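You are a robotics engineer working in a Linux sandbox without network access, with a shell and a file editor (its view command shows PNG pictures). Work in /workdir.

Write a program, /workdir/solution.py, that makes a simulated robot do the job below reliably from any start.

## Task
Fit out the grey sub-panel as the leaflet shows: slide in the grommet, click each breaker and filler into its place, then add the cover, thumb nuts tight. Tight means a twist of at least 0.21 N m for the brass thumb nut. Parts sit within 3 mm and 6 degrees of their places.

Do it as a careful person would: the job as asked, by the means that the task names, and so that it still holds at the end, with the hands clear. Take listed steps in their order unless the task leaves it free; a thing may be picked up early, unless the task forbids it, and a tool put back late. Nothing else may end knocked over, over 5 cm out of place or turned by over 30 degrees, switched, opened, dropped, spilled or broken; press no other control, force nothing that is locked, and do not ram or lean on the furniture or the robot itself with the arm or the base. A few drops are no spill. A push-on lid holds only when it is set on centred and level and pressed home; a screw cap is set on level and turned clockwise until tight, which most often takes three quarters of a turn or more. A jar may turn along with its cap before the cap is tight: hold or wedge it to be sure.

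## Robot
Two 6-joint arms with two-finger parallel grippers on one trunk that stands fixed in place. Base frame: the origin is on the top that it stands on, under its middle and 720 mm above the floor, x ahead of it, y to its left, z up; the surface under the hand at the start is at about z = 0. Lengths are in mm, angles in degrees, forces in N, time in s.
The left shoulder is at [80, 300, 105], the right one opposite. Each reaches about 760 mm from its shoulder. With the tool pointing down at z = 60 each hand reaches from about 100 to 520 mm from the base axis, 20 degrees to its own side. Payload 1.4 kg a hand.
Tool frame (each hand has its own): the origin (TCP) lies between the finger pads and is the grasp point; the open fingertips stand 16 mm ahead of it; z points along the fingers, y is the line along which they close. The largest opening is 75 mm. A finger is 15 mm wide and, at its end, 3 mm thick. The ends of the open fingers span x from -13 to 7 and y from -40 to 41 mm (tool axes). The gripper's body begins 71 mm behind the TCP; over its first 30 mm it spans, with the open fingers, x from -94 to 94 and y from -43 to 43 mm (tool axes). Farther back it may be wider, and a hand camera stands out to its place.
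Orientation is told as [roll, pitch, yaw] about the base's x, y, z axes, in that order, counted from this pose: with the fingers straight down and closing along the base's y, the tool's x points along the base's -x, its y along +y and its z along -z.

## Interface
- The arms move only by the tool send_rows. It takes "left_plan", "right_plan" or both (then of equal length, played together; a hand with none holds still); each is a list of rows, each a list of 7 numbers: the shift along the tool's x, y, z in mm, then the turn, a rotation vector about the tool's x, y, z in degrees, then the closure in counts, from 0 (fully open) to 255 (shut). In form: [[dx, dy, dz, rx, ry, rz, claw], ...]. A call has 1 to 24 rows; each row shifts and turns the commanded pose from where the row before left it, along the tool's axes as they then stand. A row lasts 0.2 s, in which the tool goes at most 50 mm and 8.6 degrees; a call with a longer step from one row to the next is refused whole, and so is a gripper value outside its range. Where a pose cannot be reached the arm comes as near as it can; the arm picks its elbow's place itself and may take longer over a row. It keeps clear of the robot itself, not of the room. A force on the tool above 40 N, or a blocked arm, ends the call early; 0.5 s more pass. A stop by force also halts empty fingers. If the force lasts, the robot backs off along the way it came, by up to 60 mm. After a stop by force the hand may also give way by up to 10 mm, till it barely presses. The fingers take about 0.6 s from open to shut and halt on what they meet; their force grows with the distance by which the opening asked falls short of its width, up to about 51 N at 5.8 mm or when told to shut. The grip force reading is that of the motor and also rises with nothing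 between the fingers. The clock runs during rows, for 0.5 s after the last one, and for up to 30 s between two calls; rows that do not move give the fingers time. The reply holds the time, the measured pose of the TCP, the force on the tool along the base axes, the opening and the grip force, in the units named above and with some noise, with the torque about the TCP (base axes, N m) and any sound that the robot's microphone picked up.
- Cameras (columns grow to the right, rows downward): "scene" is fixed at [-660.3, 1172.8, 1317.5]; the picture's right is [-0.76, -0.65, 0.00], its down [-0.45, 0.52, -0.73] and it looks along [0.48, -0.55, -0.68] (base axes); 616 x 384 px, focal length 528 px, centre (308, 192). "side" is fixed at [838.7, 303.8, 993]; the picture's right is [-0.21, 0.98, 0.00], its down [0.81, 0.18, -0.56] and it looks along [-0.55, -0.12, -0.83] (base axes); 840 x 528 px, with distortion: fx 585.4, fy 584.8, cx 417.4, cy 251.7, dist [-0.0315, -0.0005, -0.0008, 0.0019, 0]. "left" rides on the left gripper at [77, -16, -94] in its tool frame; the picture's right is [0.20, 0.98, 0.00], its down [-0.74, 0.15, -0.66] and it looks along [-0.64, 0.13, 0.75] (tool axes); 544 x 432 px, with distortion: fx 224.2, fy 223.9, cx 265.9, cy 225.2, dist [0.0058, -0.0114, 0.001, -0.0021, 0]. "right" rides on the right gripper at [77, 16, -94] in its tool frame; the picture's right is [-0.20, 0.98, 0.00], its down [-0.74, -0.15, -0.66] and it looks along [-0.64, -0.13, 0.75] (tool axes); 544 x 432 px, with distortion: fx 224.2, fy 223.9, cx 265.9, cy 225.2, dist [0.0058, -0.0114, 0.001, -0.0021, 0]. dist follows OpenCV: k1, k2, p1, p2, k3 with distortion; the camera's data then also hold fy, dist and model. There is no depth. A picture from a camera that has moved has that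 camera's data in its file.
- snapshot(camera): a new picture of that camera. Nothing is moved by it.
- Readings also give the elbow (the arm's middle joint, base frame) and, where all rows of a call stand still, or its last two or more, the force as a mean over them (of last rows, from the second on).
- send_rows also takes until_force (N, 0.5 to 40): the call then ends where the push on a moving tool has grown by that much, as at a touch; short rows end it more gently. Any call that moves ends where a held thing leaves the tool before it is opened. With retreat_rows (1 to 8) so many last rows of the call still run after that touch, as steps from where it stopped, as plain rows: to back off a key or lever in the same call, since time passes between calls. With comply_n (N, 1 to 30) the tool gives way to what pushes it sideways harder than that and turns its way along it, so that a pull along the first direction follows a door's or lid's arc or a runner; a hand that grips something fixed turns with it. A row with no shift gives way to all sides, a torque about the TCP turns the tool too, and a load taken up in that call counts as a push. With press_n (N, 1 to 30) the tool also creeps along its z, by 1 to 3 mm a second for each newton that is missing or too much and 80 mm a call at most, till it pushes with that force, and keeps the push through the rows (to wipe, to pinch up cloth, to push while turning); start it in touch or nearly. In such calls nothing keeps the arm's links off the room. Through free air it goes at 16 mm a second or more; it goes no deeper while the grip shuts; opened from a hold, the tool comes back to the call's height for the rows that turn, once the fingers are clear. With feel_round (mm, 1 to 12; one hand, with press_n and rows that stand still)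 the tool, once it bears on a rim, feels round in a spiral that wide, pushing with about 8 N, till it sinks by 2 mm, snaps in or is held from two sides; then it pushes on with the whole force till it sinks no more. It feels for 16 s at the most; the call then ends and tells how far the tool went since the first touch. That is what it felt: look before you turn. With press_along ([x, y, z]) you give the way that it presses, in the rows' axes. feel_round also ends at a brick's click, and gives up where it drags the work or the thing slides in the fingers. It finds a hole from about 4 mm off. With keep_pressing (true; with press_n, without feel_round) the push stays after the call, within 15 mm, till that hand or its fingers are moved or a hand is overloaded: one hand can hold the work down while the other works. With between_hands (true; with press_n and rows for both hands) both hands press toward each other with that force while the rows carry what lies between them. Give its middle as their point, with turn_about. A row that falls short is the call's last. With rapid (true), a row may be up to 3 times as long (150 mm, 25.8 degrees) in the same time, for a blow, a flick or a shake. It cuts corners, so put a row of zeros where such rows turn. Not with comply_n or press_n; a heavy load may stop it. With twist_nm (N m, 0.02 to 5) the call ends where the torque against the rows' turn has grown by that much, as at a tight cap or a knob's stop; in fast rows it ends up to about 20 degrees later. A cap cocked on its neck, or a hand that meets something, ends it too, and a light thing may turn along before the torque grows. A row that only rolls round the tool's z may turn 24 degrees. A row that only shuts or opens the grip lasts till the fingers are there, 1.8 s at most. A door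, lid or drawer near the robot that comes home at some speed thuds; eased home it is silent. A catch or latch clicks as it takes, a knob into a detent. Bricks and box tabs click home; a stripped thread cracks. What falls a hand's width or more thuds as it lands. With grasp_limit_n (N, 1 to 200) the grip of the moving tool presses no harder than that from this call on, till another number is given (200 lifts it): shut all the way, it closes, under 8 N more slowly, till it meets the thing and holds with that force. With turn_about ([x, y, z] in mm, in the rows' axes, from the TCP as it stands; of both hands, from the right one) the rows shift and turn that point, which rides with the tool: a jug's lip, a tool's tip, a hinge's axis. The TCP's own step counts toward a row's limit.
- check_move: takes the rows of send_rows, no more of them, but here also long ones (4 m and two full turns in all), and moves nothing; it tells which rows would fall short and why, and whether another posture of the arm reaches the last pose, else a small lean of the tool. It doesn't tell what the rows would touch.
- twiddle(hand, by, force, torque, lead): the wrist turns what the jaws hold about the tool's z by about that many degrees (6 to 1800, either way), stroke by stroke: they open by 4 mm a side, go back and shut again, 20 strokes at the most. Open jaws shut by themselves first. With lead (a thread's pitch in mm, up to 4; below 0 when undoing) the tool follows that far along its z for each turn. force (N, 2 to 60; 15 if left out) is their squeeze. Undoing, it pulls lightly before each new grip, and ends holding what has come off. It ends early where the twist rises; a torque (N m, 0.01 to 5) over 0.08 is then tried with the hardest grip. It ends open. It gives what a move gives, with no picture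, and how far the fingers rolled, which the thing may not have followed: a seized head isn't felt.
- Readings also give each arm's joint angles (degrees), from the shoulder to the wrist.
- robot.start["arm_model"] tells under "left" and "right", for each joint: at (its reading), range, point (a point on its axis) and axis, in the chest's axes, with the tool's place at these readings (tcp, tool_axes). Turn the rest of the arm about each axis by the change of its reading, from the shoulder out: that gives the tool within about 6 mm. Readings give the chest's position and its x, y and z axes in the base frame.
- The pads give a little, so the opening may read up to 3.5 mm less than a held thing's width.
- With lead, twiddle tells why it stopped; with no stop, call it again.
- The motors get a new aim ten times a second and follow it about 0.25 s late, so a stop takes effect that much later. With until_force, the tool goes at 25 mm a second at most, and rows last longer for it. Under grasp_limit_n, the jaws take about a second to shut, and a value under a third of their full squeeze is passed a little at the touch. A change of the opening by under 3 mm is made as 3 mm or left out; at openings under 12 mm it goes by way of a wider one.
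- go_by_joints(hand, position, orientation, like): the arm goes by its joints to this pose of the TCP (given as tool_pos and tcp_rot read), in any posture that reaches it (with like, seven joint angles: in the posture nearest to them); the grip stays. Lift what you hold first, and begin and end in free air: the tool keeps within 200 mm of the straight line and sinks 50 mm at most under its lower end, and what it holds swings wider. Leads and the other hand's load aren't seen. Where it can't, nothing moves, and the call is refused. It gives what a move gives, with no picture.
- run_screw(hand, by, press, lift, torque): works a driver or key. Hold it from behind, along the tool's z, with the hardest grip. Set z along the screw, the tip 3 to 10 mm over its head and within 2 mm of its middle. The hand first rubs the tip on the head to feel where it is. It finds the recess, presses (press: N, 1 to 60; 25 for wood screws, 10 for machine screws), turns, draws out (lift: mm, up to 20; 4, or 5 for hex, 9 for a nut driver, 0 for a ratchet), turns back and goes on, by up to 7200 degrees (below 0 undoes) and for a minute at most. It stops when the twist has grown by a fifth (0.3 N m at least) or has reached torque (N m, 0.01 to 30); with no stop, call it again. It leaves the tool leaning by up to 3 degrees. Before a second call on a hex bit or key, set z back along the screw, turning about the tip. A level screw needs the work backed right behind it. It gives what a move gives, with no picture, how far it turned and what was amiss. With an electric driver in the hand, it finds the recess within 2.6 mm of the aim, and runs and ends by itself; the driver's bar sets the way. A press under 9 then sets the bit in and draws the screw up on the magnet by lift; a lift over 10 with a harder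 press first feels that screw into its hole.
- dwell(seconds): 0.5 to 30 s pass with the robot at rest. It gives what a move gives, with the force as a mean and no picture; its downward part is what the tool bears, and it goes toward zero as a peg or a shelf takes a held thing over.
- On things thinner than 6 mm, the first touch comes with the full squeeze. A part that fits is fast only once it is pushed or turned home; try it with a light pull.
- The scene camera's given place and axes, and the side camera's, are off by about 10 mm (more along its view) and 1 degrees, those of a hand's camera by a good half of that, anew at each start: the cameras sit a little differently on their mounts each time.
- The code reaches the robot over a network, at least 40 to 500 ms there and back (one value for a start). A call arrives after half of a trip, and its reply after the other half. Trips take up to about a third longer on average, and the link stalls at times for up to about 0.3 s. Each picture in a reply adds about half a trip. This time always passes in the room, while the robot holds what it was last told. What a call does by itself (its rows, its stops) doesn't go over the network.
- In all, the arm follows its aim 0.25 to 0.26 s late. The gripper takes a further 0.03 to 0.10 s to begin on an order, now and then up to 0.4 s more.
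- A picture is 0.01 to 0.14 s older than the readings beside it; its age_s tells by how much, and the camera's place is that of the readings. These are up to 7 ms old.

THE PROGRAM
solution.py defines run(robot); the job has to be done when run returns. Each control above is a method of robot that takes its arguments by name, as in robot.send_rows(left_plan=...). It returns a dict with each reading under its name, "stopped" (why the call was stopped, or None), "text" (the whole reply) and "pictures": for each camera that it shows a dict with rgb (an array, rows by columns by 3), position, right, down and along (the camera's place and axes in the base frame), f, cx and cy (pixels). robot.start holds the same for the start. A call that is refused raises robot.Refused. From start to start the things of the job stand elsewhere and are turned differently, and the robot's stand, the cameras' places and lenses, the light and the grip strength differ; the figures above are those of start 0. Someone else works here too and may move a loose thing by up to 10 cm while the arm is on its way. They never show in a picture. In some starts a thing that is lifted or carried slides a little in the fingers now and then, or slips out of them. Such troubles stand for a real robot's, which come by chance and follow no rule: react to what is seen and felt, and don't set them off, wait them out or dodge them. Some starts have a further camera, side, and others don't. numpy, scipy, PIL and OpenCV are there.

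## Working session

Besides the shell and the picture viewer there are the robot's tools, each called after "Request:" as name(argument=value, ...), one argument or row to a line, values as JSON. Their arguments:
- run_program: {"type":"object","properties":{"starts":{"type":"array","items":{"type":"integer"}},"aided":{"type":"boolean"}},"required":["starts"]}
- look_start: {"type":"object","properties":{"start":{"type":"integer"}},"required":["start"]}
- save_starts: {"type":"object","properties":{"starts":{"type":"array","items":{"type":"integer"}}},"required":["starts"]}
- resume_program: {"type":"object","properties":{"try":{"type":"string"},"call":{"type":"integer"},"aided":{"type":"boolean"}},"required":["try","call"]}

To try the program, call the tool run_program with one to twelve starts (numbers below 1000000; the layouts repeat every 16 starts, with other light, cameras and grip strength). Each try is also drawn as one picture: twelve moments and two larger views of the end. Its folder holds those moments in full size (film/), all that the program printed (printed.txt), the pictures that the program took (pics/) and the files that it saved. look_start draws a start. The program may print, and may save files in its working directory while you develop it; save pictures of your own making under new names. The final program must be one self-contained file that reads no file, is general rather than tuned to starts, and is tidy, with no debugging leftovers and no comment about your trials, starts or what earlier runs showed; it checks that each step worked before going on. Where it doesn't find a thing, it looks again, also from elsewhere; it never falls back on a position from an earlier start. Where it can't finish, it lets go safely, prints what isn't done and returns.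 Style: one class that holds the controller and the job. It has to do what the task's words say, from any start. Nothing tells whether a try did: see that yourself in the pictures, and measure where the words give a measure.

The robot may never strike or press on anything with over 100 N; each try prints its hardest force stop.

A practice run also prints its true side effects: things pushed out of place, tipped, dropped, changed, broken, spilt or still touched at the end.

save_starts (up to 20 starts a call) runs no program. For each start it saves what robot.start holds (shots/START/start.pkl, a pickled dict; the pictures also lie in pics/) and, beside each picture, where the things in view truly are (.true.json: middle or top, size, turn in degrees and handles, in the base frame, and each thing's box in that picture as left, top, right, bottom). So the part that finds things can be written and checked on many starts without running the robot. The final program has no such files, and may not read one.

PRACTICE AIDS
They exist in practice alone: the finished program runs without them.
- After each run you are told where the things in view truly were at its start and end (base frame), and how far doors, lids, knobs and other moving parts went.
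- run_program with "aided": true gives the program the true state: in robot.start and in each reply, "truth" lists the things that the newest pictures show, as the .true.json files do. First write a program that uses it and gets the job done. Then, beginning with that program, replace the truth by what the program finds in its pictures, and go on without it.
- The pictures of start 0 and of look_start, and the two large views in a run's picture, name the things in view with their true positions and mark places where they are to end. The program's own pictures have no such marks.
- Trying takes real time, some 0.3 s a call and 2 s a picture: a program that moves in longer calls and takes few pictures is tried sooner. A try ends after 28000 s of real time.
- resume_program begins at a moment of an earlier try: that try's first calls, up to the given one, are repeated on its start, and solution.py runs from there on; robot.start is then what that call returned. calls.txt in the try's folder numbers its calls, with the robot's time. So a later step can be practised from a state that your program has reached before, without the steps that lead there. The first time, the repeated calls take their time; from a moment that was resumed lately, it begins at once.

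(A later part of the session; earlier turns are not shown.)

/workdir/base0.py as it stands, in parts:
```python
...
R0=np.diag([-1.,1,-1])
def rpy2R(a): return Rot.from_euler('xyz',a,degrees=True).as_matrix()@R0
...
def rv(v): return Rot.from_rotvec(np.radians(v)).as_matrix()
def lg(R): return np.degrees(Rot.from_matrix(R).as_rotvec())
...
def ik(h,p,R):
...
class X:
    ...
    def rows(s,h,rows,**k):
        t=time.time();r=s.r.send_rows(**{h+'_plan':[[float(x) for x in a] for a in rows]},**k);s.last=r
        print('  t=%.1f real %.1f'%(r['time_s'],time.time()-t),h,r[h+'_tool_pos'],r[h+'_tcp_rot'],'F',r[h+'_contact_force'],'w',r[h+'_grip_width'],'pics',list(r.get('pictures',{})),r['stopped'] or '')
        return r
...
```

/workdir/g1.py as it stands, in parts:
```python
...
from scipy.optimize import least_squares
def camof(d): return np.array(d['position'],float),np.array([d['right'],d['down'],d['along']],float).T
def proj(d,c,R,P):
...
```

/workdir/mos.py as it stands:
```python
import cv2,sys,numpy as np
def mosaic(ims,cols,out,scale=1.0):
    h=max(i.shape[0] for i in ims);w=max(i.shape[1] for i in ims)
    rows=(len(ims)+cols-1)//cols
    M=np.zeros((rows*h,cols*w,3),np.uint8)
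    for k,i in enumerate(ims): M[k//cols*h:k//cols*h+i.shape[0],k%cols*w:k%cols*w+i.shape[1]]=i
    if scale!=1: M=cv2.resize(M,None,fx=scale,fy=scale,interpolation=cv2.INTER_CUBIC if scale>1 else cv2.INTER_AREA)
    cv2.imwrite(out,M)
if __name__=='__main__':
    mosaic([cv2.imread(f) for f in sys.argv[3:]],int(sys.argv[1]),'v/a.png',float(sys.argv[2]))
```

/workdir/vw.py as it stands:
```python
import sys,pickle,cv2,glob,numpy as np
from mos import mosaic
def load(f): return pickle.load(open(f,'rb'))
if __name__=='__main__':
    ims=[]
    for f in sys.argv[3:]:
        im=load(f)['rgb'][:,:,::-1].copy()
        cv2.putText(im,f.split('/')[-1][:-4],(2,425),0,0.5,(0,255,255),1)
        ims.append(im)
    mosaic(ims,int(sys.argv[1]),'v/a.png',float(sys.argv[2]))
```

View /workdir/v/a.png

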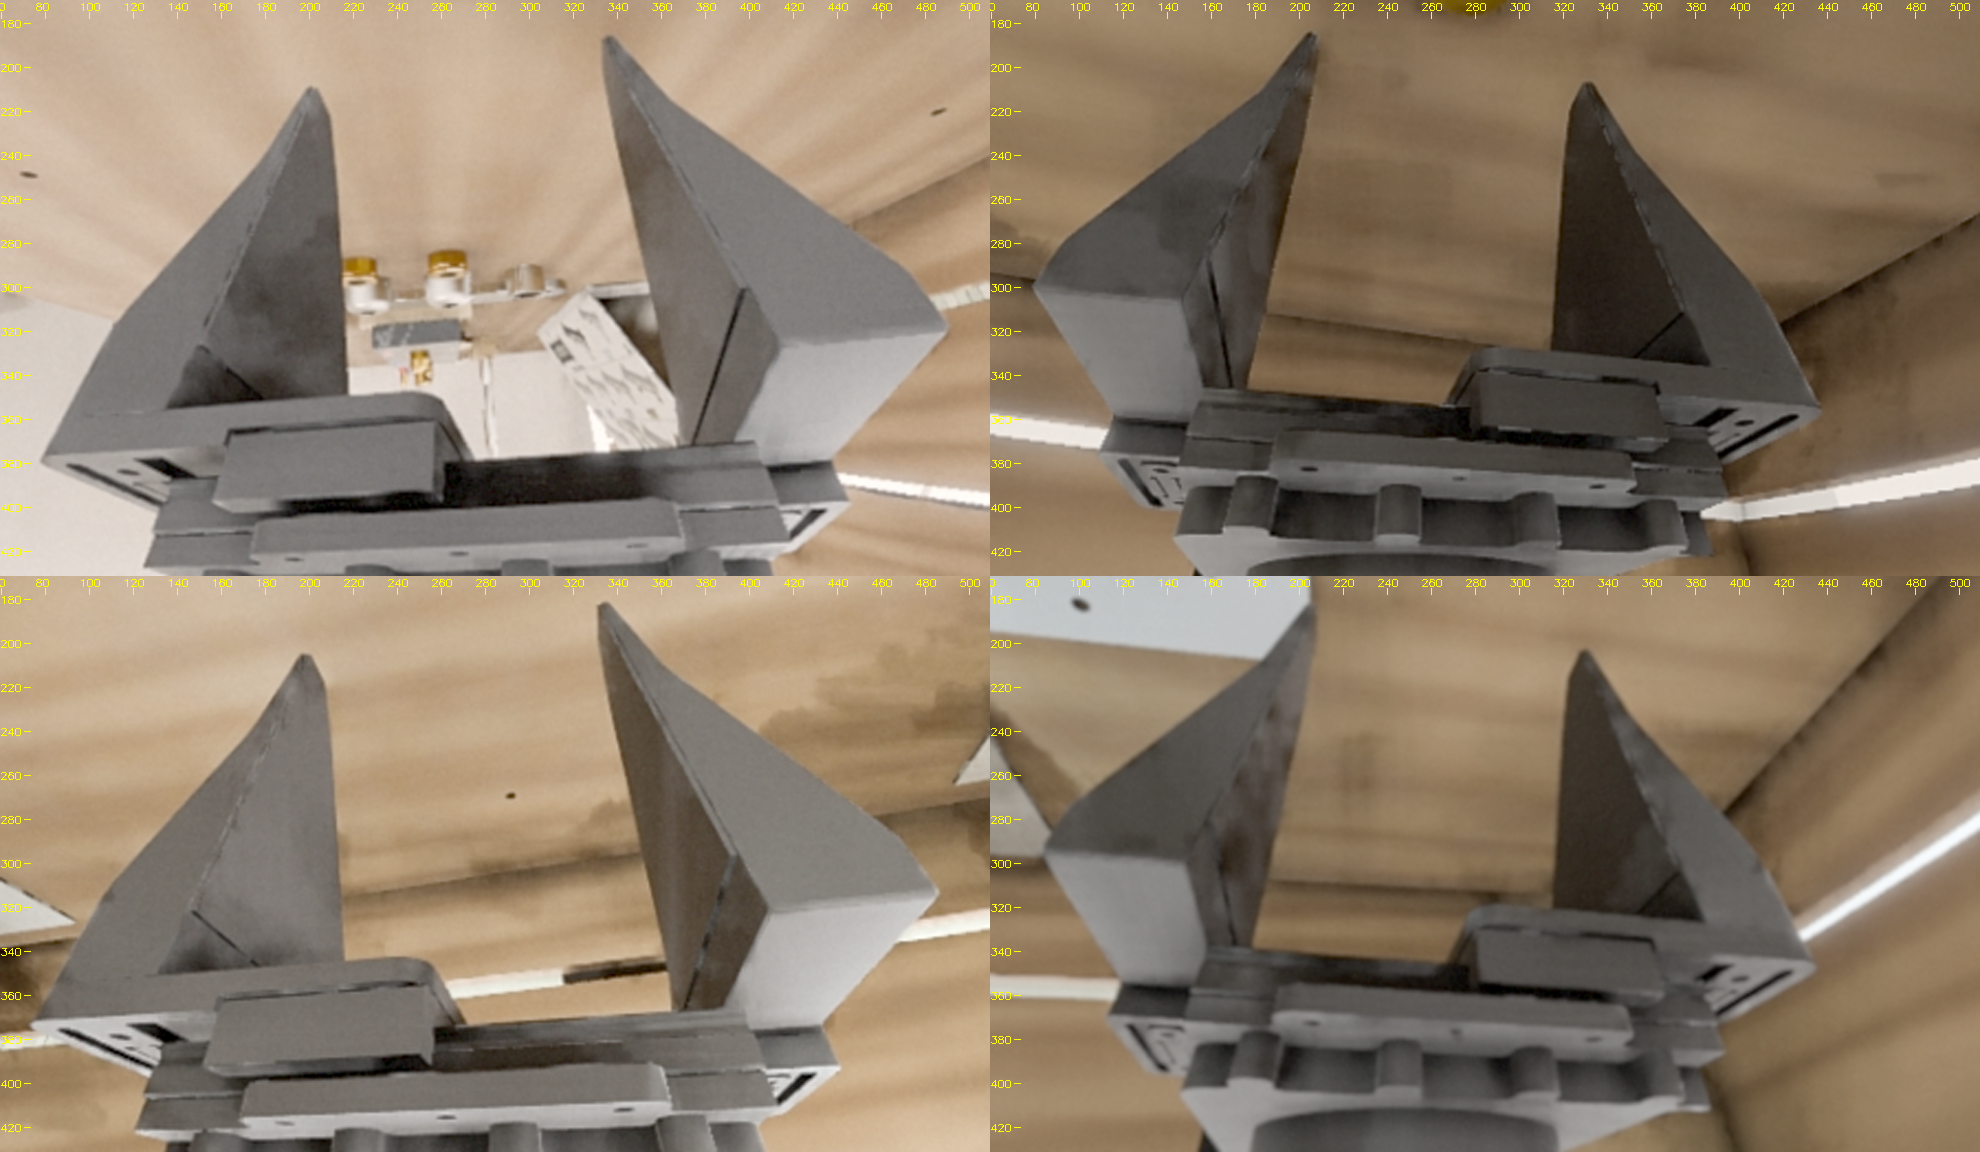

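```bash
cd /workdir; cat > vis0.py <<'E'
import numpy as np,cv2,itertools
from base0 import *
from vw import load
OPP=np.array([[1/3,1/3,1/3],[.7,0,-.7],[-.4,.8,-.4]],np.float32)
COL=dict(wood=((.52,.40,.28),(.52,.40,.28)),steel=((.56,.57,.58),(.38,.41,.43)),floor=((.36,.39,.41),)*2,base=((.2,.2,.21),(.08,.08,.08)),copper=((.9,.6,.42),(.22,.12,.08)),
  body=((.27,.27,.28),(.13,.13,.13)),blue=((.3,.45,.8),(.1,.28,.6)),yellow=((.85,.65,.25),(.65,.45,.05)),red=((.8,.2,.18),(.55,.06,.06)),green=((.25,.55,.28),(.1,.35,.15)),white=((.8,.78,.75),(.58,.56,.53)),
  plate=((.6,.61,.62),(.4,.4,.4)),rubber=((.13,.13,.14),(.07,.07,.07)),stud=((.75,.75,.75),(.5,.52,.53)))
MAT=list(COL);TINT=np.array([COL[m] for m in MAT])@OPP.T
def feat(rgb): return (rgb.astype(np.float32)/255)@OPP.T
def camof(d):
    R=np.array([d['right'],d['down'],d['along']],float).T
    u,_,v=np.linalg.svd(R)
    return np.array(d['position'],float),u@v
def pix(d,X):
    x,y=X[...,0]/X[...,2],X[...,1]/X[...,2];k1,k2,p1,p2,k3=d.get('dist',np.zeros(5))
    r=x*x+y*y;g=1+r*(k1+r*k2)
    return np.stack([d['f']*(x*g+2*p1*x*y+p2*(r+2*x*x))+d['cx'],d.get('fy',d['f'])*(y*g+p1*(r+2*y*y)+2*p2*x*y)+d['cy']],-1)
def cast(o,D,c,R,h):
    oo=np.einsum('mij,mi->mj',R,o-c);inv=1/(np.einsum('mij,ni->nmj',R,D)+1e-12)
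    mid=-oo*inv;ext=h*np.abs(inv);lo=mid-ext
    tn=lo.max(-1);tn[(tn>(mid+ext).min(-1))|(tn<0)]=np.inf
    m=tn.argmin(1);n=np.arange(len(D))
    return tn[n,m],m,lo[n,m].argmax(-1)
def edge_samples(h,step):
    out=[]
    for m,hh in enumerate(h):
        for a in range(3):
            if hh[a]<1.9: continue
            n=max(1,int(2*hh[a]/step));t=(np.arange(n)+.5)/n*2-1
            for s,q in itertools.product((-1,1),repeat=2):
                u=np.zeros((n,5));u[:,a]=t;u[:,(a+1)%3]=s;u[:,(a+2)%3]=q;u[:,3]=m;u[:,4]=a;out.append(u)
    u=np.vstack(out);return u[:,:3],u[:,3].astype(int),u[:,4].astype(int)
def visible(d,cam,c,R,h,mat,U,m,a,mask=None):
    o,Rc=cam
    P=c[m]+np.einsum('nij,nj->ni',R[m],U*h[m]);T=R[m,:,a]
    X=(P-o)@Rc;k=np.where((X[:,2]>20)&(np.abs(X[:,:2]).max(1)<1.3*X[:,2]))[0]
    u=pix(d,X[k]);H,W=d['rgb'].shape[:2]
    g=(u[:,0]>4)&(u[:,0]<W-5)&(u[:,1]>4)&(u[:,1]<H-5);k=k[g];u=u[g]
    if mask is not None: g=mask[u[:,1].astype(int),u[:,0].astype(int)]==0;k=k[g];u=u[g]
    D=P[k]-o;t,_,_=cast(o,D,c,R,h);g=t>0.996;k=k[g];u=u[g];D=D[g]
    S=np.cross(D,T[k]);L=np.linalg.norm(D,axis=1);sn=np.linalg.norm(S,axis=1);S*=(1.0*L/d['f']/sn)[:,None]
    tang=pix(d,(D+T[k])@Rc)-u;tang/=np.linalg.norm(tang,axis=1)[:,None];N=tang[:,::-1]*[1,-1]
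    N*=np.sign(((pix(d,(D+S)@Rc)-u)*N).sum(1))[:,None]
    side=[]
    for s in(-1,1):
        t,mm,f=cast(o,D+s*S,c,R,h);hit=np.isfinite(t);M=np.where(hit,mat[mm],0);nz=np.abs(R[mm,2,f])
        nrm=np.where(hit[:,None],R[mm,:,f],[0,0,1.]);nz=np.abs(nrm[:,2:])**2
        side.append((M,TINT[M,0]*nz+TINT[M,1]*(1-nz),nrm))
    E=side[1][1]-side[0][1];e=np.linalg.norm(E,axis=1)
    g=(e>0.07)&(sn>0.25*L)
    return k[g],u[g],N[g],E[g]/e[g,None],side[0][0][g],side[1][0][g]
def search(F,u,N,E,r):
    t=np.arange(-r-1.5,r+1.6,.5);T=N[:,::-1]*[1,-1];prof=0
    for s in(-1.2,0,1.2):
        q=(u[:,None]+t[None,:,None]*N[:,None]+s*T[:,None]).astype(np.float32)
        prof=prof+cv2.remap(F,q[...,0],q[...,1],cv2.INTER_LINEAR,borderMode=cv2.BORDER_REPLICATE)
    p=np.einsum('ntc,nc->nt',prof,E)/3
    g=p[:,4:]+p[:,3:-1]-p[:,1:-3]-p[:,:-4];g/=2;t=t[2:-2]
    c=g[:,1:-1];pk=(c>=g[:,:-2])&(c>g[:,2:])
    sc=np.where(pk,np.minimum(c,.12+.2*c)*np.exp(-.5*(t[1:-1]/(.8*r))**2),-1);j=sc.argmax(1)+1;n=np.arange(len(u))
    a,b,c=g[n,j-1],g[n,j],g[n,j+1]
    return t[j]+.25*(a-c)/np.minimum(a-2*b+c,-1e-6),np.where(sc.max(1)>0,b,0)
def fmask(d):
    M=np.zeros((432,544),np.uint8)
    P=np.array([(60,432),(66,375),(100,310),(196,200),(216,210),(226,340),(360,340),(325,200),(336,176),(368,206),(500,310),(460,432)])
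    if d['hand']=='left': P=np.array([(544,432),(448,350),(410,290),(333,196),(314,210),(305,320),(195,320),(216,200),(207,174),(175,206),(68,295),(110,432)])
    cv2.fillPoly(M,[P],1);return M
def draw(d,u,w=None,s=2,gamma=.75):
    im=cv2.resize((255*(d['rgb'][:,:,::-1]/255.)**gamma).astype(np.uint8),None,fx=s,fy=s,interpolation=cv2.INTER_CUBIC)
    for i,p in enumerate(u): cv2.circle(im,tuple((((p+.5)*s-.5)*16).astype(int).tolist()),16,(0,255,0) if w is None or w[i] else (0,0,255),-1,cv2.LINE_AA,4)
    return im
def pack(bx):
    a=np.array([b[:6] for b in bx],float)
    return (a[:,0::2]+a[:,1::2])/2,np.abs(a[:,1::2]-a[:,0::2])/2,np.array([MAT.index(b[6]) for b in bx])
def ba(views,build,g0,cams,prior=(8,3),rs=(10,7,5,3,3,2,2,2),gsig=5,fixed=(),verbose=True,mask=fmask):
    """build(g)->c,R,h,mat in world"""
    names=list(g0);g=np.array([g0[n] for n in names],float);G=len(g);gi=g.copy()
    B=lambda g:build(dict(zip(names,g)))
    cam0=[camof(d) for d in views];Fs=[feat(d['rgb']) for d in views]
    for it,r in enumerate(rs):
        c,R,h,mat=B(g);U,m,a=edge_samples(h,4)
        W=lambda b:b[0][m]+np.einsum('nij,nj->ni',b[1][m],U*b[2][m])
        P=W((c,R,h));dP=np.stack([(W(B(g+.01*e))-P)/.01 for e in np.eye(G)],-1)
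        n=G+6*len(views);H=np.zeros((n,n));b=np.zeros(n);info=[];rows=[]
        for i,d in enumerate(views):
            o,Rc=cams[i];k,u,N,E,m0,m1=visible(d,cams[i],c,R,h,mat,U,m,a,mask(d))
            t,s=search(Fs[i],u,N,E,r);X=(P[k]-o)@Rc
            Jp=(d['f']/X[:,2:]*np.c_[N,-(N*X[:,:2]).sum(1)/X[:,2]])@Rc.T
            J=np.c_[np.einsum('ni,nig->ng',Jp,dP[k]),-Jp,-np.radians(np.cross(P[k]-o,Jp))]
            rows.append((J,t,np.clip(s/.08,0,1)**2,np.r_[np.arange(G),G+6*i+np.arange(6)]));info.append((u,t,s,m[k],m0,m1))
        x=np.zeros(n)
        for j in range(6):
            H[:]=0;b[:]=0
            for i,(J,t,w,ix) in enumerate(rows):
                e=t-J@x[ix];ww=w/(1+(e/(max(.4,r/4)*(2 if j<2 else 1)))**2)**2/1.0
                H[np.ix_(ix,ix)]+=J.T@(J*ww[:,None]);b[ix]+=J.T@(ww*t)
                e0=np.r_[cams[i][0]-cam0[i][0],lg(cams[i][1]@cam0[i][1].T)];pw=np.repeat(prior,3)**-2.
                ii=ix[G:];H[ii,ii]+=pw;b[ii]-=pw*e0
            pw=np.array([1e6 if nm in fixed or it<2 and not nm.startswith('_') else (gsig*(10 if nm.startswith('_') else 1))**-2. for nm in names]);ii=np.arange(G);H[ii,ii]+=pw;b[ii]-=pw*(g-gi)
            x=np.linalg.solve(H,b)
        g=g+x[:G];cams=[(o+x[G+6*i:G+6*i+3],rv(x[G+6*i+3:G+6*i+6])@Rc) for i,(o,Rc) in enumerate(cams)]
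    if verbose:
        sd=np.sqrt(np.diag(np.linalg.inv(H)))
        print(' '.join('%s=%.2f(%.2f)'%(n,v,s) for n,v,s in zip(names,g,sd)))
        print('inl',[round(float(((np.abs(t)<.8)&(s>.03)).mean()),2) for u,t,s,*_ in info])
    return dict(zip(names,g)),cams,info
E
cat > g2.py <<'E'
from vis0 import *
import glob
from mos import mosaic
def panel(g):
    globals().update(g)
    b=[(-ax+t,ax-t,-ay+t,ay-t,0,fl,'floor'),(ax-t,ax,-ay,ay,0,H,'steel'),(-ax+t,ax-t,ay-t,ay,0,H,'steel'),(-ax+t,ax-t,-ay,-ay+t,0,H,'steel'),
       (-ax,-ax+t,-ay,-n,0,H,'steel'),(-ax,-ax+t,n,ay,0,H,'steel'),(-ax,-ax+t,-n,n,0,nz,'steel'),
       (-bx,bx,-by,by,fl,bz,'base'),(-bw,bw,-bl,bl,bz,zb,'copper')]
    for s in(-1,1):
        b+=[(s*r0,s*r1,-by,by,bz,rz,'base'),(s*r2,s*r3,-by,by,bz,rz,'base')]
        b+=[(s*sx-sl,s*sx+sl,(i-2.5)*p-st,(i-2.5)*p+st,bz,zs,'copper') for i in range(6)]
        b+=[(-hx,hx,s*sy-hx,s*sy+hx,fl,zh,'stud'),(-2.3,2.3,s*sy-2.3,s*sy+2.3,zh,zt,'stud'),(-lw,lw,s*ay,s*ll,0,2.5,'steel')]
    return b
def build(g):
    c,h,mat=pack(panel(g));Rp=rv([0,0,g['_yaw']])
    return c@Rp.T+[g['_x'],g['_y'],0],np.repeat(Rp[None],len(c),0),h,mat
g0=dict(_x=297.7,_y=-65.5,_yaw=-1,ax=103,ay=125,H=56,t=3,fl=3,n=16.5,nz=28,bx=80,by=80,bz=10,bw=8,bl=78,zb=16,r0=11,r1=15,r2=75,r3=79,rz=16,sx=45,sl=12,p=25.4,st=1.3,zs=19,hx=5,sy=104,zh=56,zt=73,lw=12,ll=148)
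if __name__=='__main__':
    fs=sorted(glob.glob('runs/004_start4/*panel.pkl'));V=[load(f) for f in fs]
    cams=[camof(d) for d in V]
    cams=[(o-[0,0,7],R) for o,R in cams]
    for k in range(3):
        g0,cams,info=ba(V,build,g0,cams,rs=(14,12,10,7,5,3,3,2,2) if k<2 else (3,3,2,2,2,2),fixed=['ay','fl'])
    pickle.dump((g0,cams,fs),open('panel_ba.pkl','wb'))
    for d,(o,R) in zip(V,cams):
        o0,Ra=camof(d);print(d['hand'],o-o0,lg(R@Ra.T))
    mosaic([draw(V[i],info[i][0],(np.abs(info[i][1])<.8)&(info[i][2]>.03),1.7)[:520] for i in [0,4,13,15]],2,'v/a.png')
E
time python3 g2.py
```

```text
_x=300.22(1.84) _y=-70.47(1.95) _yaw=-1.72(0.56) ax=107.94(0.06) ay=125.00(0.00) H=55.55(0.25) t=3.04(0.03) fl=3.00(0.00) n=18.07(0.15) nz=25.55(0.29) bx=79.00(0.23) by=81.53(0.07) bz=14.03(0.26) bw=7.98(0.03) bl=77.93(0.12) zb=15.76(0.27) r0=11.35(0.05) r1=15.07(0.06) r2=78.52(0.09) r3=74.93(0.07) rz=20.20(0.26) sx=44.92(0.13) sl=11.91(0.13) p=25.42(0.02) st=1.24(0.02) zs=21.48(0.26) hx=5.08(0.06) sy=102.96(0.09) zh=54.51(0.40) zt=76.39(0.39) lw=11.73(0.16) ll=146.70(0.25)
inl [0.81, 0.81, 0.74, 0.75, 0.72, 0.72, 0.76, 0.72, 0.8, 0.79, 0.74, 0.72, 0.78, 0.74, 0.37, 0.17, 0.43, 0.21, 0.38]
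_x=300.30(1.84) _y=-71.62(1.95) _yaw=-1.65(0.55) ax=108.12(0.06) ay=125.00(0.00) H=55.84(0.29) t=3.04(0.03) fl=3.00(0.00) n=18.05(0.15) nz=25.97(0.33) bx=79.07(0.16) by=81.24(0.07) bz=15.15(0.29) bw=8.08(0.02) bl=78.23(0.10) zb=15.39(0.31) r0=10.43(0.04) r1=10.44(0.04) r2=74.40(0.07) r3=79.05(0.09) rz=21.61(0.30) sx=44.97(0.13) sl=11.98(0.13) p=25.39(0.02) st=1.27(0.02) zs=22.04(0.29) hx=5.07(0.05) sy=103.08(0.09) zh=54.52(0.42) zt=76.47(0.40) lw=11.75(0.16) ll=146.76(0.27)
inl [0.76, 0.68, 0.76, 0.76, 0.71, 0.7, 0.74, 0.69, 0.72, 0.74, 0.75, 0.72, 0.64, 0.59, 0.37, 0.23, 0.41, 0.4, 0.38]
_x=300.34(1.84) _y=-71.57(1.95) _yaw=-1.65(0.55) ax=108.12(0.06) ay=125.00(0.00) H=55.97(0.29) t=3.04(0.03) fl=3.00(0.00) n=18.05(0.15) nz=26.09(0.33) bx=79.04(0.16) by=81.25(0.07) bz=15.27(0.30) bw=8.08(0.02) bl=78.25(0.10) zb=15.46(0.32) r0=10.44(0.11) r1=10.44(0.15) r2=74.40(0.07) r3=79.04(0.09) rz=21.71(0.30) sx=45.00(0.13) sl=11.96(0.13) p=25.39(0.02) st=1.27(0.02) zs=22.16(0.29) hx=5.07(0.05) sy=103.09(0.09) zh=54.66(0.42) zt=76.58(0.40) lw=11.75(0.16) ll=146.81(0.27)
inl [0.76, 0.68, 0.75, 0.75, 0.69, 0.69, 0.72, 0.69, 0.72, 0.74, 0.73, 0.7, 0.65, 0.56, 0.35, 0.22, 0.4, 0.39, 0.4]
right [ 4.2 -9.2 -4.7] [-0.2 -0.6 -0.7]
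right [ 3.8 -7.3 -4.9] [-0.2 -0.6 -0.8]
right [ 2.  -6.8 -4. ] [-0.6 -0.9 -0.7]
right [ 2.3 -6.4 -2.5] [-0.6 -1.1 -0.8]
right [ 1.1 -5.9 -0.9] [-0.8 -1.3 -0.6]
right [ 3.2 -5.6 -3. ] [-0.6 -1.1 -0.7]
right [ 0.9 -4.7 -2.3] [-0.5 -1.4 -0.8]
right [ 2.  -6.4 -3.9] [-0.6 -1.1 -0.5]
right [  1.7 -10.8  -4.2] [-0.2 -0.8 -0.5]
right [ -0.2 -12.5  -3.4] [ 0.3 -1.  -0.5]
right [ -1.7 -11.   -1.7] [ 0.3 -1.1 -0.5]
right [  0.8 -11.9  -2.6] [ 0.6 -1.  -0.8]
right [ 4.3 -8.2 -5.2] [-0.2 -0.8 -0.8]
right [ 4.8 -7.  -3.9] [-0.3 -0.6 -0.9]
left [-3.9 30.3  4.1] [-5.6 -1.7 -2.2]
left [-19.4  -5.4   6.6] [ 2.8 -5.4 -0.8]
left [ 0.2 30.4 -0.6] [-6.1 -0.7 -2.5]
left [-0.1 28.9 -2.5] [-6.2  0.5 -1.8]
left [-6.  29.5  4.6] [-5.6 -1.4 -2.2]
real	0m33.176s
user	0m31.026s
sys	0m0.922s
```

View /workdir/v/a.png

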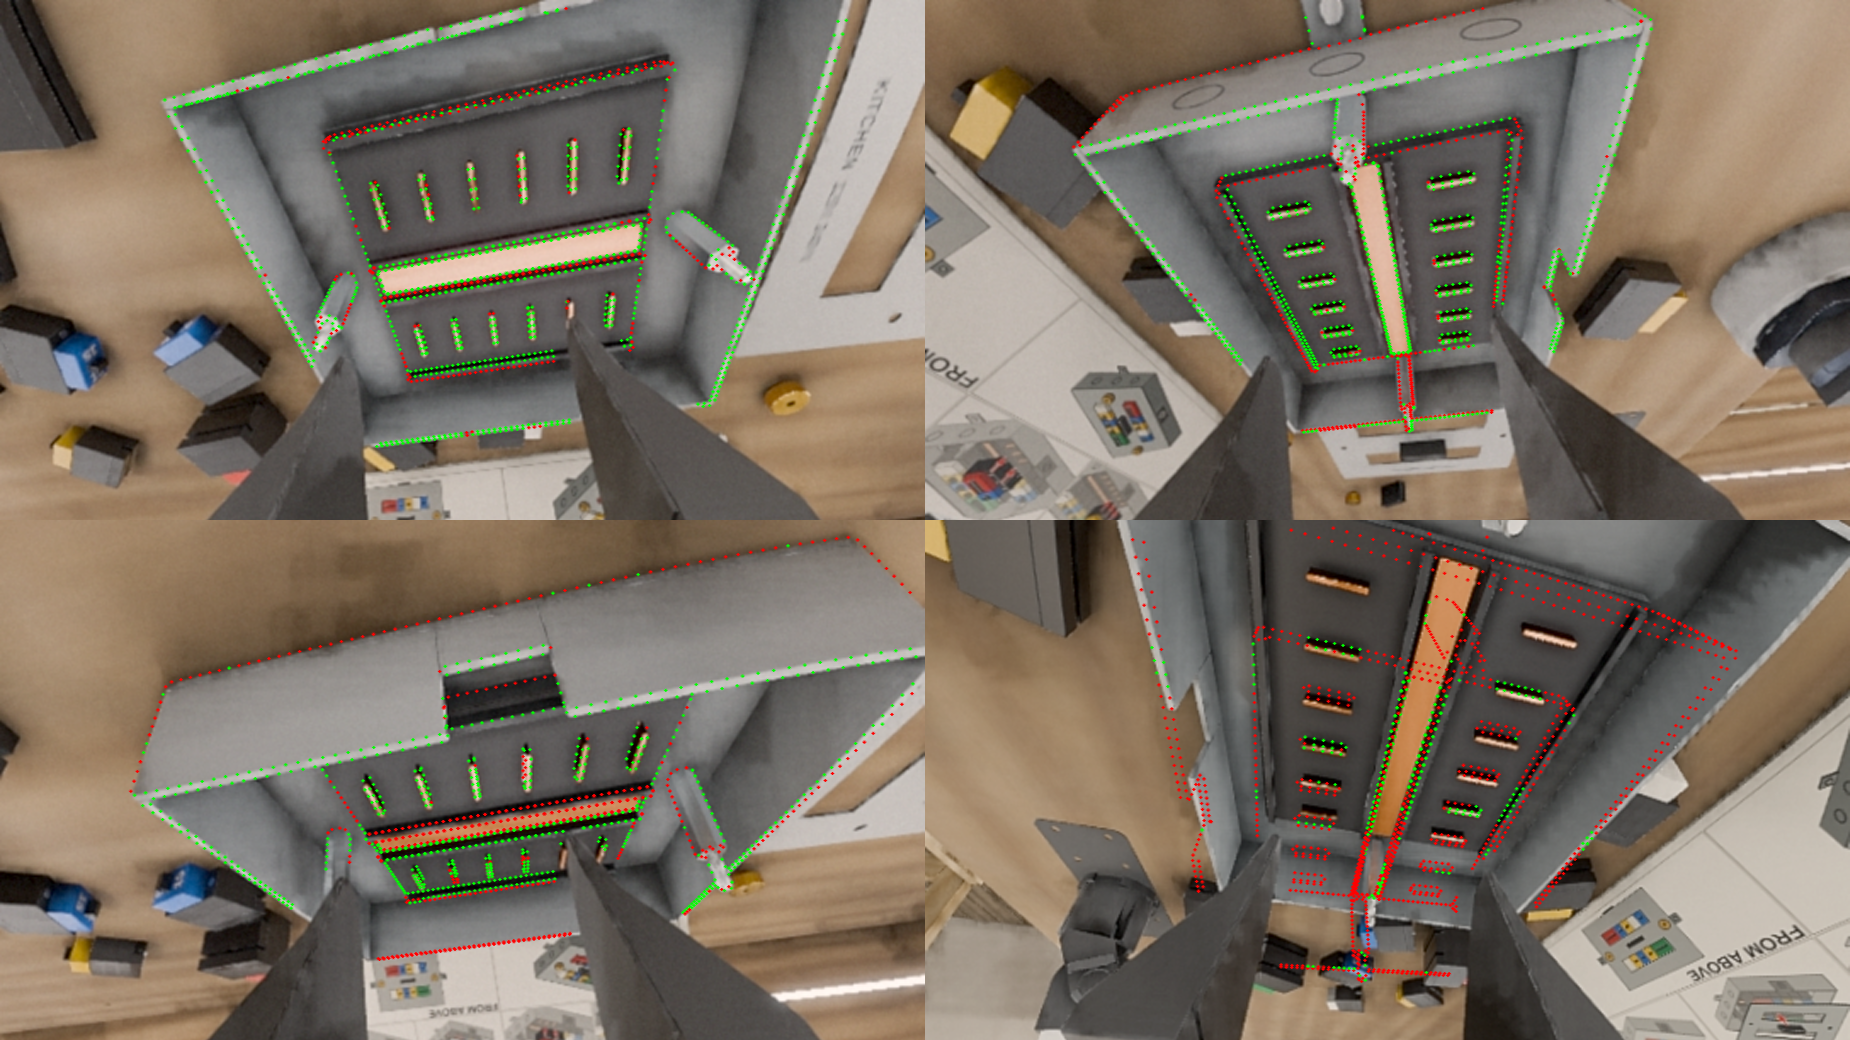

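```bash
cd /workdir; cat > g3.py <<'E'
from g2 import *
import g2
def coarse(d,cam,g,span=48):
    F=feat(d['rgb']);cu=cv2.GaussianBlur(np.clip(F[...,1]*4,0,1.2),(0,0),1.5);dark=cv2.GaussianBlur(np.clip((.33-F[...,0])*8,-1,1)*(F[...,1]<.08),(0,0),1.5)
    M=fmask(d)>0;cu[M]=0;dark[M]=0
    Pc=[(s*45+a,(i-2.5)*25.4,21) for s in(-1,1) for i in range(6) for a in(-8,0,8)]+[(a,y,15) for a in(-4,4) for y in range(-72,73,12)]
    Pd=[(s*x,(i-3)*25.4,14) for s in(-1,1) for i in range(7) for x in(22,45,68)]
    Ps=[(x,s*92,3) for s in(-1,1) for x in(-70,-50,-30,30,50,70)]
    P=np.array(Pc+Pd+Ps,float)@rv([0,0,g['_yaw']]).T+[g['_x'],g['_y'],0];a,b=len(Pc),len(Pc)+len(Pd)
    o,R=cam;best=[]
    S=np.array(list(itertools.product(np.arange(-span,span+1,3),np.arange(-span,span+1,3),[-14,-7,0,7,14])),float)
    for yaw in(-4,-2,0,2,4):
        Rc=rv([0,0,yaw])@R
        u=pix(d,(P[None]-(o+S)[:,None])@Rc).astype(np.float32)
        A=cv2.remap(cu,u[...,0],u[...,1],cv2.INTER_LINEAR);D=cv2.remap(dark,u[...,0],u[...,1],cv2.INTER_LINEAR)
        sc=A[:,:a].sum(1)-A[:,a:].sum(1)+.5*D[:,a:b].sum(1)-D[:,b:].sum(1);j=sc.argmax();best.append((sc[j],o+S[j],Rc))
    return max(best,key=lambda x:x[0])[1:]
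if __name__=='__main__':
    g,cams,fs=pickle.load(open('panel_ba.pkl','rb'));V=[load(f) for f in fs]
    g.update(r0=11.4,r1=15,r2=75,r3=78.6,bz=12,rz=18,zb=14,zs=20,H=54,nz=24,zh=54,zt=75,bx=79)
    cams=[coarse(d,camof(d),g) if d['hand']=='left' else (c[0]-[0,0,2],c[1]) for d,c in zip(V,cams)]
    for k in range(2):
        g,cams,info=ba(V,build,g,cams,prior=(30,10),rs=(10,7,5,3,3,2,2) if k<1 else (3,3,2,2,2,2),fixed=['ay','fl','r0','r1','r2','r3','_x','_y','_yaw'])
    pickle.dump((g,cams,fs),open('panel_ba2.pkl','wb'))
    for d,(o,R) in zip(V,cams):
        o0,Ra=camof(d);print(d['hand'],o-o0,lg(R@Ra.T))
    mosaic([draw(V[i],info[i][0],(np.abs(info[i][1])<.8)&(info[i][2]>.03),1.7)[:520] for i in [16,17,13,15]],2,'v/a.png')
E
time python3 g3.py
```

```text
_x=300.34(0.00) _y=-71.57(0.00) _yaw=-1.65(0.00) ax=107.97(0.04) ay=125.00(0.00) H=55.62(0.22) t=3.03(0.03) fl=3.00(0.00) n=18.08(0.13) nz=25.60(0.26) bx=81.79(0.08) by=81.42(0.06) bz=14.00(0.23) bw=7.97(0.03) bl=77.93(0.10) zb=15.79(0.23) r0=11.40(0.00) r1=15.00(0.00) r2=75.00(0.00) r3=78.60(0.00) rz=20.21(0.22) sx=44.88(0.10) sl=11.95(0.10) p=25.41(0.02) st=1.21(0.02) zs=21.53(0.23) hx=5.15(0.05) sy=102.96(0.07) zh=54.74(0.35) zt=76.63(0.34) lw=11.72(0.14) ll=146.82(0.19)
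inl [0.79, 0.76, 0.8, 0.73, 0.71, 0.7, 0.74, 0.76, 0.8, 0.79, 0.73, 0.79, 0.72, 0.74, 0.8, 0.78, 0.45, 0.78, 0.82]
_x=300.34(0.00) _y=-71.57(0.00) _yaw=-1.65(0.00) ax=107.97(0.04) ay=125.00(0.00) H=55.67(0.22) t=3.03(0.03) fl=3.00(0.00) n=18.08(0.13) nz=25.66(0.26) bx=81.79(0.08) by=81.41(0.06) bz=14.06(0.23) bw=7.97(0.03) bl=77.93(0.10) zb=15.84(0.23) r0=11.40(0.00) r1=15.00(0.00) r2=75.00(0.00) r3=78.60(0.00) rz=20.26(0.22) sx=44.88(0.10) sl=11.95(0.10) p=25.41(0.02) st=1.21(0.02) zs=21.58(0.23) hx=5.13(0.05) sy=102.98(0.07) zh=54.75(0.36) zt=76.69(0.34) lw=11.72(0.14) ll=146.83(0.19)
inl [0.79, 0.76, 0.8, 0.73, 0.71, 0.7, 0.73, 0.76, 0.8, 0.79, 0.73, 0.79, 0.72, 0.74, 0.8, 0.78, 0.45, 0.78, 0.82]
right [ 4.5 -9.4 -4.9] [-0.2 -0.6 -0.8]
right [ 4.1 -7.8 -5.1] [-0.1 -0.5 -0.7]
right [ 3.7 -7.4 -4. ] [-0.6 -0.6 -0.6]
right [ 2.5 -6.6 -3. ] [-0.6 -1.  -0.8]
right [ 1.2 -5.8 -1.3] [-0.8 -1.3 -0.6]
right [ 3.7 -5.9 -3.4] [-0.6 -1.  -0.8]
right [ 1.1 -4.7 -2.7] [-0.5 -1.4 -0.8]
right [ 3.4 -6.5 -3.9] [-0.6 -0.8 -0.5]
right [  2.8 -11.1  -4.4] [-0.2 -0.5 -0.4]
right [  1.1 -11.8  -3.6] [ 0.2 -0.7 -0.6]
right [ -1.2 -11.3  -2.1] [ 0.4 -1.  -0.5]
right [  2.2 -11.4  -2.5] [ 0.5 -0.7 -0.9]
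right [ 4.7 -8.7 -5.4] [-0.1 -0.7 -0.8]
right [ 5.2 -7.3 -3.7] [-0.2 -0.4 -0.8]
left [ -3.  -18.3   1.9] [-6.2 -1.5 -2.5]
left [ -0.6 -19.1  -3.1] [-6.4 -0.3 -2. ]
left [ 0.8 30.8 -1.1] [-6.2 -0.6 -2.5]
left [ -1.3 -21.5  -3.2] [-6.3  0.6 -1.8]
left [ -5.3 -19.2   3.4] [-6.2 -1.1 -2.4]
real	0m18.627s
user	0m16.559s
sys	0m0.332s
```

View /workdir/v/a.png

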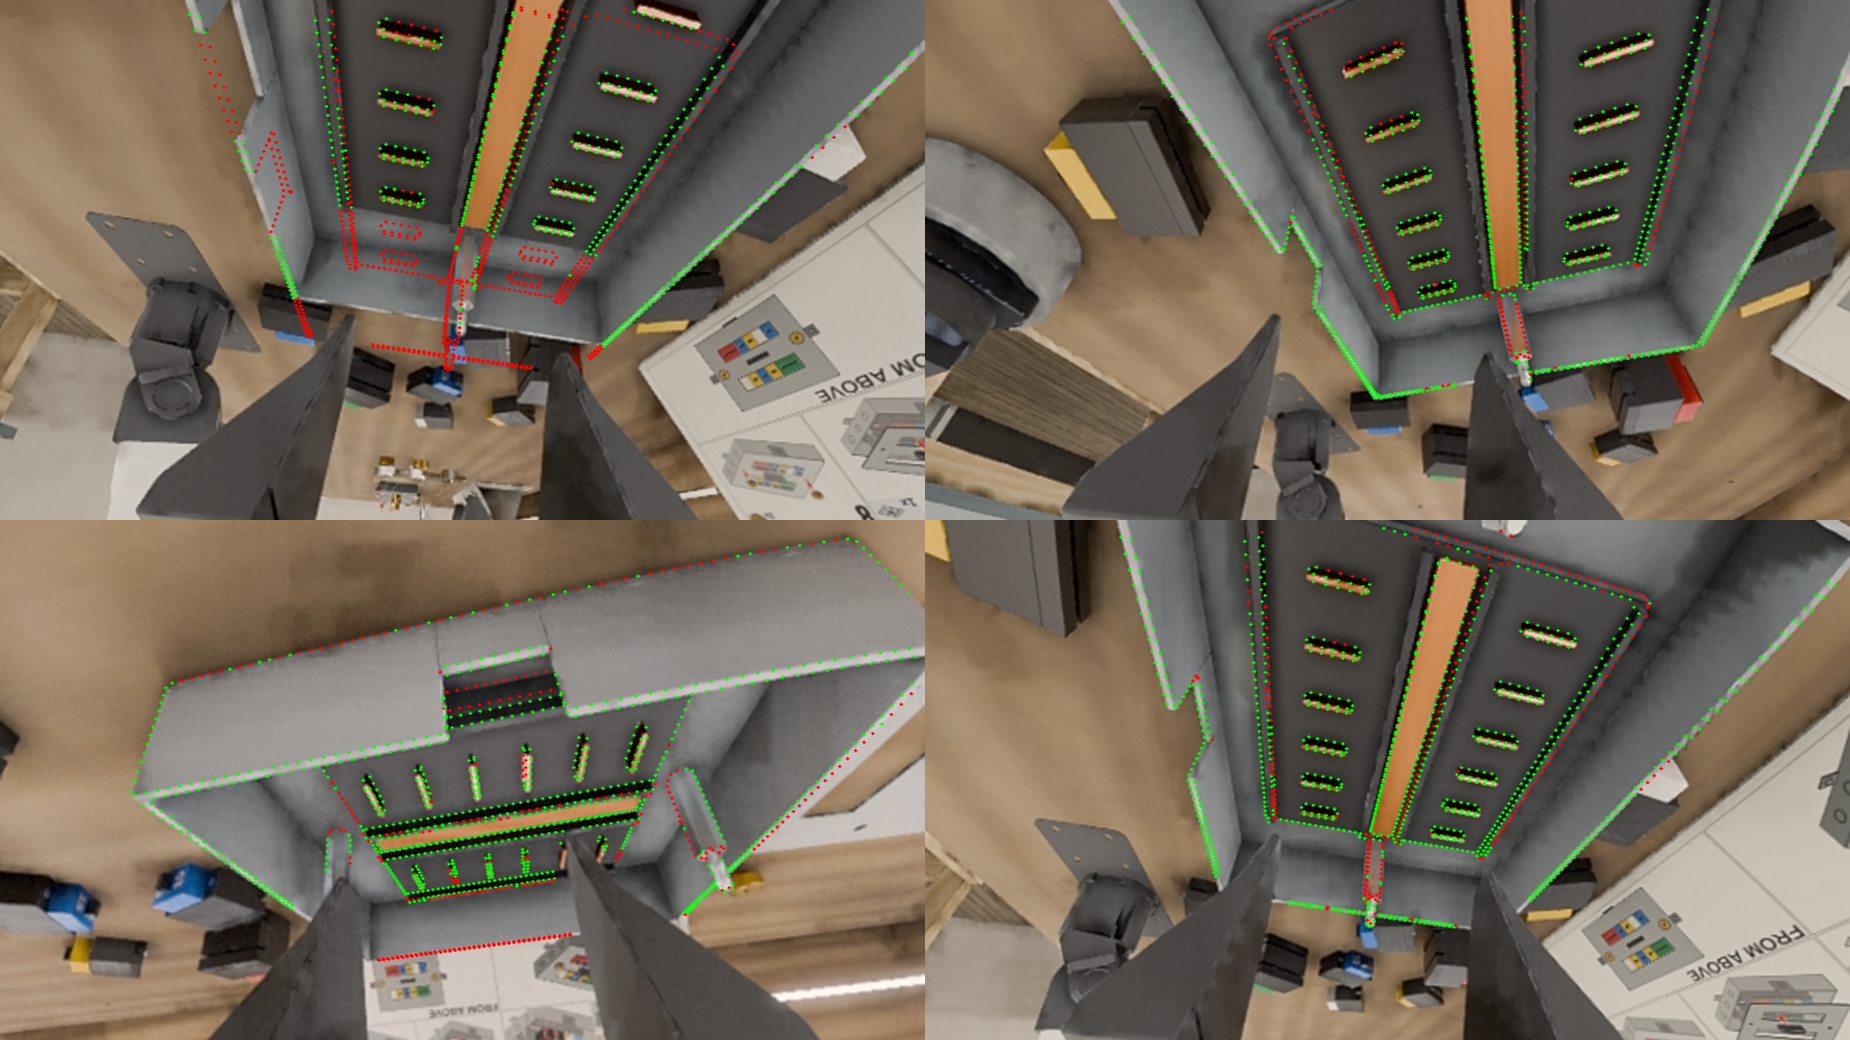

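```bash
cd /workdir; cat > g4.py <<'E'
from g3 import *
from scipy.optimize import least_squares
np.set_printoptions(precision=2)
def chain(h,q):
    s=1 if h=='right' else -1
    q=np.asarray(q,float);out=[]
    R=rv([0,0,s*q[0]]);p=np.array([60,-300*s,105.]);out.append((p,R@[0,0,s]))
    p=p+R@[20,0,0];out.append((p,R[:,1]));R=R@rv([0,q[1],0])
    p=p+R@[0,0,264];out.append((p,R[:,1]));R=R@rv([0,q[2]-90,0])
    p=p+R@[245,0,60];out.append((p,R[:,1]));R=R@rv([0,q[3]-90,0])
    p=p+R@[0,0,-74];out.append((p,-s*R[:,0]));R=R@rv([-s*(q[4]-90),0,0])
    out.append((p,-s*R[:,2]));R=R@rv([0,0,-s*q[5]])@R0
    return p+R@[44,0,166.3],R,out
def qof(d): 
    q=d['read'][d['hand']+'_joint angles'];return np.array(q[:2]+q[3:])
if __name__=='__main__':
    for f in sorted(glob.glob('runs/004_start4/*.pkl'))[::4]:
        d=load(f);h=d['hand'];p=np.array(d['read'][h+'_tool_pos']);R=rpy2R(d['read'][h+'_tcp_rot']);o,Rc=camof(d)
        p2,R2,_=chain(h,qof(d))
        print(h,R.T@(o-p),lg(R.T@Rc),'fk',p2-p,lg(R2@R.T))
E
python3 g4.py
```

```text
right [ 77.41  16.1  -93.61] [-29.55 -36.31  96.81] fk [0.25 0.44 0.07] [ 0.05 -0.06 -0.  ]
right [ 77.64  16.09 -93.8 ] [-29.44 -36.22  96.85] fk [0.03 0.07 0.06] [0.04 0.06 0.02]
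right [ 77.83  15.97 -93.58] [-29.49 -36.28  96.81] fk [-0.13  0.33  0.09] [ 0.08 -0.    0.  ]
right [ 77.39  15.98 -93.45] [-29.6  -36.38  96.83] fk [ 0.15  0.19 -0.17] [ 0.02 -0.1   0.1 ]
right [ 76.85  16.11 -93.74] [-29.57 -36.04  96.62] fk [ 0.11 -0.09 -0.08] [ 0.01  0.02 -0.  ]
right [ 77.63  15.53 -93.89] [-29.55 -36.27  96.88] fk [-0.02  0.19  0.24] [ 0.04 -0.   -0.  ]
left [ 78.95 -15.24 -92.87] [-34.32 -27.97  74.67] fk [ 0.01 -0.09  0.12] [ 0.03 -0.05 -0.  ]
left [ 78.11 -15.72 -92.89] [-34.34 -28.07  74.59] fk [ 0.28 -0.51 -0.22] [-0.09 -0.03  0.  ]
left [ 78.45 -15.17 -92.9 ] [-34.38 -28.12  74.73] fk [-0.08  0.45  0.1 ] [ 0.06 -0.01 -0.  ]
left [ 78.21 -17.14 -93.35] [-34.41 -27.96  74.69] fk [0.02 0.04 0.27] [-0.02  0.01 -0.03]
left [ 78.48 -17.   -93.46] [-34.47 -28.01  74.72] fk [0.23 0.25 0.03] [-0.08  0.    0.06]
right [ 77.3   15.98 -93.53] [-29.63 -36.28  96.83] fk [ 0.13 -0.12 -0.28] [-0.02 -0.01  0.  ]
right [ 77.41  15.87 -93.85] [-29.54 -36.33  96.81] fk [0.04 0.03 0.18] [0.03 0.02 0.  ]
right [ 77.51  15.74 -93.87] [-29.6  -36.25  96.83] fk [0.14 0.03 0.18] [ 0.07 -0.08  0.  ]
```

```bash
cd /workdir; cat > g5.py <<'E'
from g4 import *
g,cams,fs=pickle.load(open('panel_ba2.pkl','rb'));V=[load(f) for f in fs]
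for i,d in enumerate(V):
    if i==16: cams[i]=(cams[i][0]-[0,50.8,0],cams[i][1])
g,cams,info=ba(V,build,g,cams,prior=(60,20),rs=(3,2,2),fixed=['ay','fl','r0','r1','r2','r3','_x','_y','_yaw'],verbose=False)
pickle.dump((g,cams,fs),open('panel_ba3.pkl','wb'))
E
cat > g6.py <<'E'
from g4 import *
def mount(h):
    s=1 if h=='right' else -1
    al=np.array([-77.4,-16*s,93.7-2.5]);al=np.array([-0.6415,-0.131*s,0.756]);al/=np.linalg.norm(al)
    r=np.cross([0,0,1.],al);r/=np.linalg.norm(r);r*=np.sign(r[1])
    return np.array([77.4,16*s,-93.7]),np.array([r,np.cross(al,r),al]).T
def gravity(h,q):
    p,R,J=chain(h,q)
    ms=[(1.5,(J[1][0]+J[2][0])/2,1),(1.0,(J[2][0]+J[3][0])/2,2),(.45,J[3][0]*.5+J[4][0]*.5,3),(.4,J[4][0],4),(.8,p+R@[-35,0,-95],5)]
    return np.array([sum(np.cross((c-J[j][0])/1000,[0,0,-9.81*m])@J[j][1] for m,c,k in ms if k>=j) for j in range(6)])
if __name__=='__main__':
  g,cams,fs=pickle.load(open('panel_ba3.pkl','rb'));V=[load(f) for f in fs]
  for src in ['tool','cam']:
    Q=[]
    for d in V:
        h=d['hand']
        if src=='tool': p=np.array(d['read'][h+'_tool_pos']);R=rpy2R(d['read'][h+'_tcp_rot'])
        else:
            o,Rc=camof(d);mo,mR=mount(h);R=Rc@mR.T;p=o-R@mo
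        Q.append(ik(h,p,R))
    for cs in [1e-4,.3]:
        def res(x):
            out=[]
            for d,q,(o,Rc) in zip(V,Q,cams):
                h=d['hand'];e=x[3:21] if h=='right' else x[21:39]
                p,R,_=chain(h,q+e[:6]+e[12:]*gravity(h,q));mo,mR=mount(h)
                Rw=rv([0,0,x[2]]);c=np.array([300,-70,0]);o=Rw@(o-c)+c+[x[0],x[1],0];Rc=Rw@Rc
                A=R@rv(e[9:12])@mR;oc=p+R@(mo+e[6:9])
                tip=lambda o,R:o+R@[0,-40,170]
                out+=list(tip(oc,A)-tip(o,Rc))+list(lg(A@Rc.T)*3)
            pr=np.r_[[3]*6,[6]*3,[.6]*3,[cs]*3,[cs*4]*3]
            return np.r_[out,x[3:]/np.tile(pr,2)*.5]
        r=least_squares(res,np.zeros(39));e=r.fun[:6*len(V)].reshape(-1,6)
        print(src,cs,'rms',np.sqrt((e**2).mean(0))/[1,1,1,3,3,3],'panel',r.x[:3]);print(r.x[3:21]);print(r.x[21:])
    print(e/[1,1,1,3,3,3])
E
python3 g5.py; python3 g6.py
```

```text
tool 0.0001 rms [0.64 0.39 0.58 0.13 0.11 0.16] panel [ 5.66  2.44 -0.46]
[-1.52 -0.21  0.55 -1.1   0.79 -0.3  -2.2  -1.72  1.42  0.06  0.45  0.02 -0.    0.    0.    0.   -0.   -0.  ]
[ 0.65  0.89 -1.96 -4.25 -3.32 -1.02  3.72 -2.22 -4.73  0.26 -0.34  0.08 -0.   -0.   -0.   -0.    0.    0.  ]
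tool 0.3 rms [0.54 0.32 0.46 0.12 0.09 0.16] panel [ 5.15  0.89 -0.56]
[-1.68 -1.16 -0.04 -0.97  0.77 -0.35 -2.19 -1.53  2.29  0.11  0.42  0.01  0.    0.09  0.14  0.67  0.41 -0.01]
[ 0.85  1.48 -1.91 -4.3  -3.32 -0.93  3.7  -2.12 -5.8   0.23 -0.35  0.07 -0.   -0.03 -0.04 -0.18  0.54  0.  ]
[[-0.57  0.4  -0.26  0.    0.16  0.13]
 [ 0.24  0.2   0.24  0.08  0.04  0.09]
 [ 0.85 -0.72 -0.08  0.03  0.12 -0.21]
 [ 0.05  0.35  0.18 -0.03 -0.01  0.17]
 [-0.41 -0.26 -0.38  0.07  0.05 -0.12]
 [-0.67  0.27  0.99  0.13  0.03  0.13]
 [ 0.27  0.05  0.75  0.27 -0.05  0.24]
 [ 0.79 -0.55 -0.15  0.06  0.   -0.18]
 [ 0.3  -0.08 -0.79 -0.24  0.15 -0.18]
 [-0.1  -0.02 -0.48 -0.13  0.11 -0.12]
 [ 0.09 -0.42 -0.73 -0.17 -0.03 -0.21]
 [ 0.28  0.05 -0.05 -0.06 -0.1   0.24]
 [-1.08  0.63  0.3   0.07  0.23  0.19]
 [-0.05 -0.11  0.54  0.24  0.01 -0.01]
 [ 0.84 -0.02 -0.18  0.06  0.02  0.1 ]
 [-0.76 -0.   -0.17  0.02 -0.01 -0.13]
 [-0.29  0.15  0.33 -0.07  0.06  0.03]
 [ 0.48 -0.05  0.37 -0.03 -0.12 -0.15]
 [-0.27  0.13 -0.38 -0.06  0.07  0.15]]
cam 0.0001 rms [0.51 0.39 0.58 0.13 0.1  0.14] panel [ 4.76  3.1  -0.35]
[-1.35 -0.24  0.59 -1.11  0.73 -0.39 -2.31 -1.52  1.29  0.03  0.59  0.01 -0.    0.    0.    0.   -0.   -0.  ]
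[ 0.75  1.05 -1.88 -4.43 -3.3  -0.98  3.85 -2.1  -6.67  0.23 -0.2   0.07 -0.   -0.   -0.   -0.    0.    0.  ]
cam 0.3 rms [0.41 0.39 0.5  0.12 0.09 0.14] panel [ 4.66  2.06 -0.43]
[-1.48 -0.85 -0.65 -0.95  0.71 -0.43 -2.29 -1.4   2.17  0.07  0.58  0.01 -0.    0.06  0.24  0.46  0.19 -0.01]
[ 0.86  1.64 -1.64 -4.4  -3.3  -0.95  3.88 -2.07 -7.35  0.21 -0.23  0.07  0.   -0.04 -0.08 -0.13  0.76  0.01]
[[-0.44  0.52 -0.04  0.06  0.13  0.11]
 [ 0.32 -0.21  0.59  0.07  0.04  0.07]
 [ 0.81 -0.74  0.13  0.03  0.12 -0.18]
 [-0.19  0.55  0.08  0.02 -0.07  0.18]
 [-0.2  -0.34 -0.48  0.06  0.13 -0.14]
 [-0.36  0.33  0.23  0.07 -0.03  0.12]
 [ 0.14  0.05  0.76  0.24 -0.02  0.16]
 [ 0.32 -0.69  0.06  0.   -0.03 -0.16]
 [ 0.05 -0.1  -0.61 -0.19  0.14 -0.2 ]
 [ 0.03  0.16 -0.74 -0.09  0.12 -0.03]
 [-0.11 -0.53 -0.93 -0.18  0.02 -0.12]
 [ 0.35  0.51 -0.22 -0.06 -0.04  0.25]
 [-0.79  0.51  0.42  0.09  0.14  0.13]
 [ 0.06 -0.15  0.8   0.26 -0.   -0.03]
 [ 0.35 -0.2  -0.24  0.07  0.11  0.04]
 [-0.64 -0.09 -0.01  0.02 -0.03 -0.1 ]
 [-0.44 -0.09  0.24 -0.13  0.02 -0.03]
 [ 0.66  0.13  0.58 -0.01 -0.1  -0.12]
 [ 0.07  0.39 -0.59 -0.05  0.01  0.21]]
```

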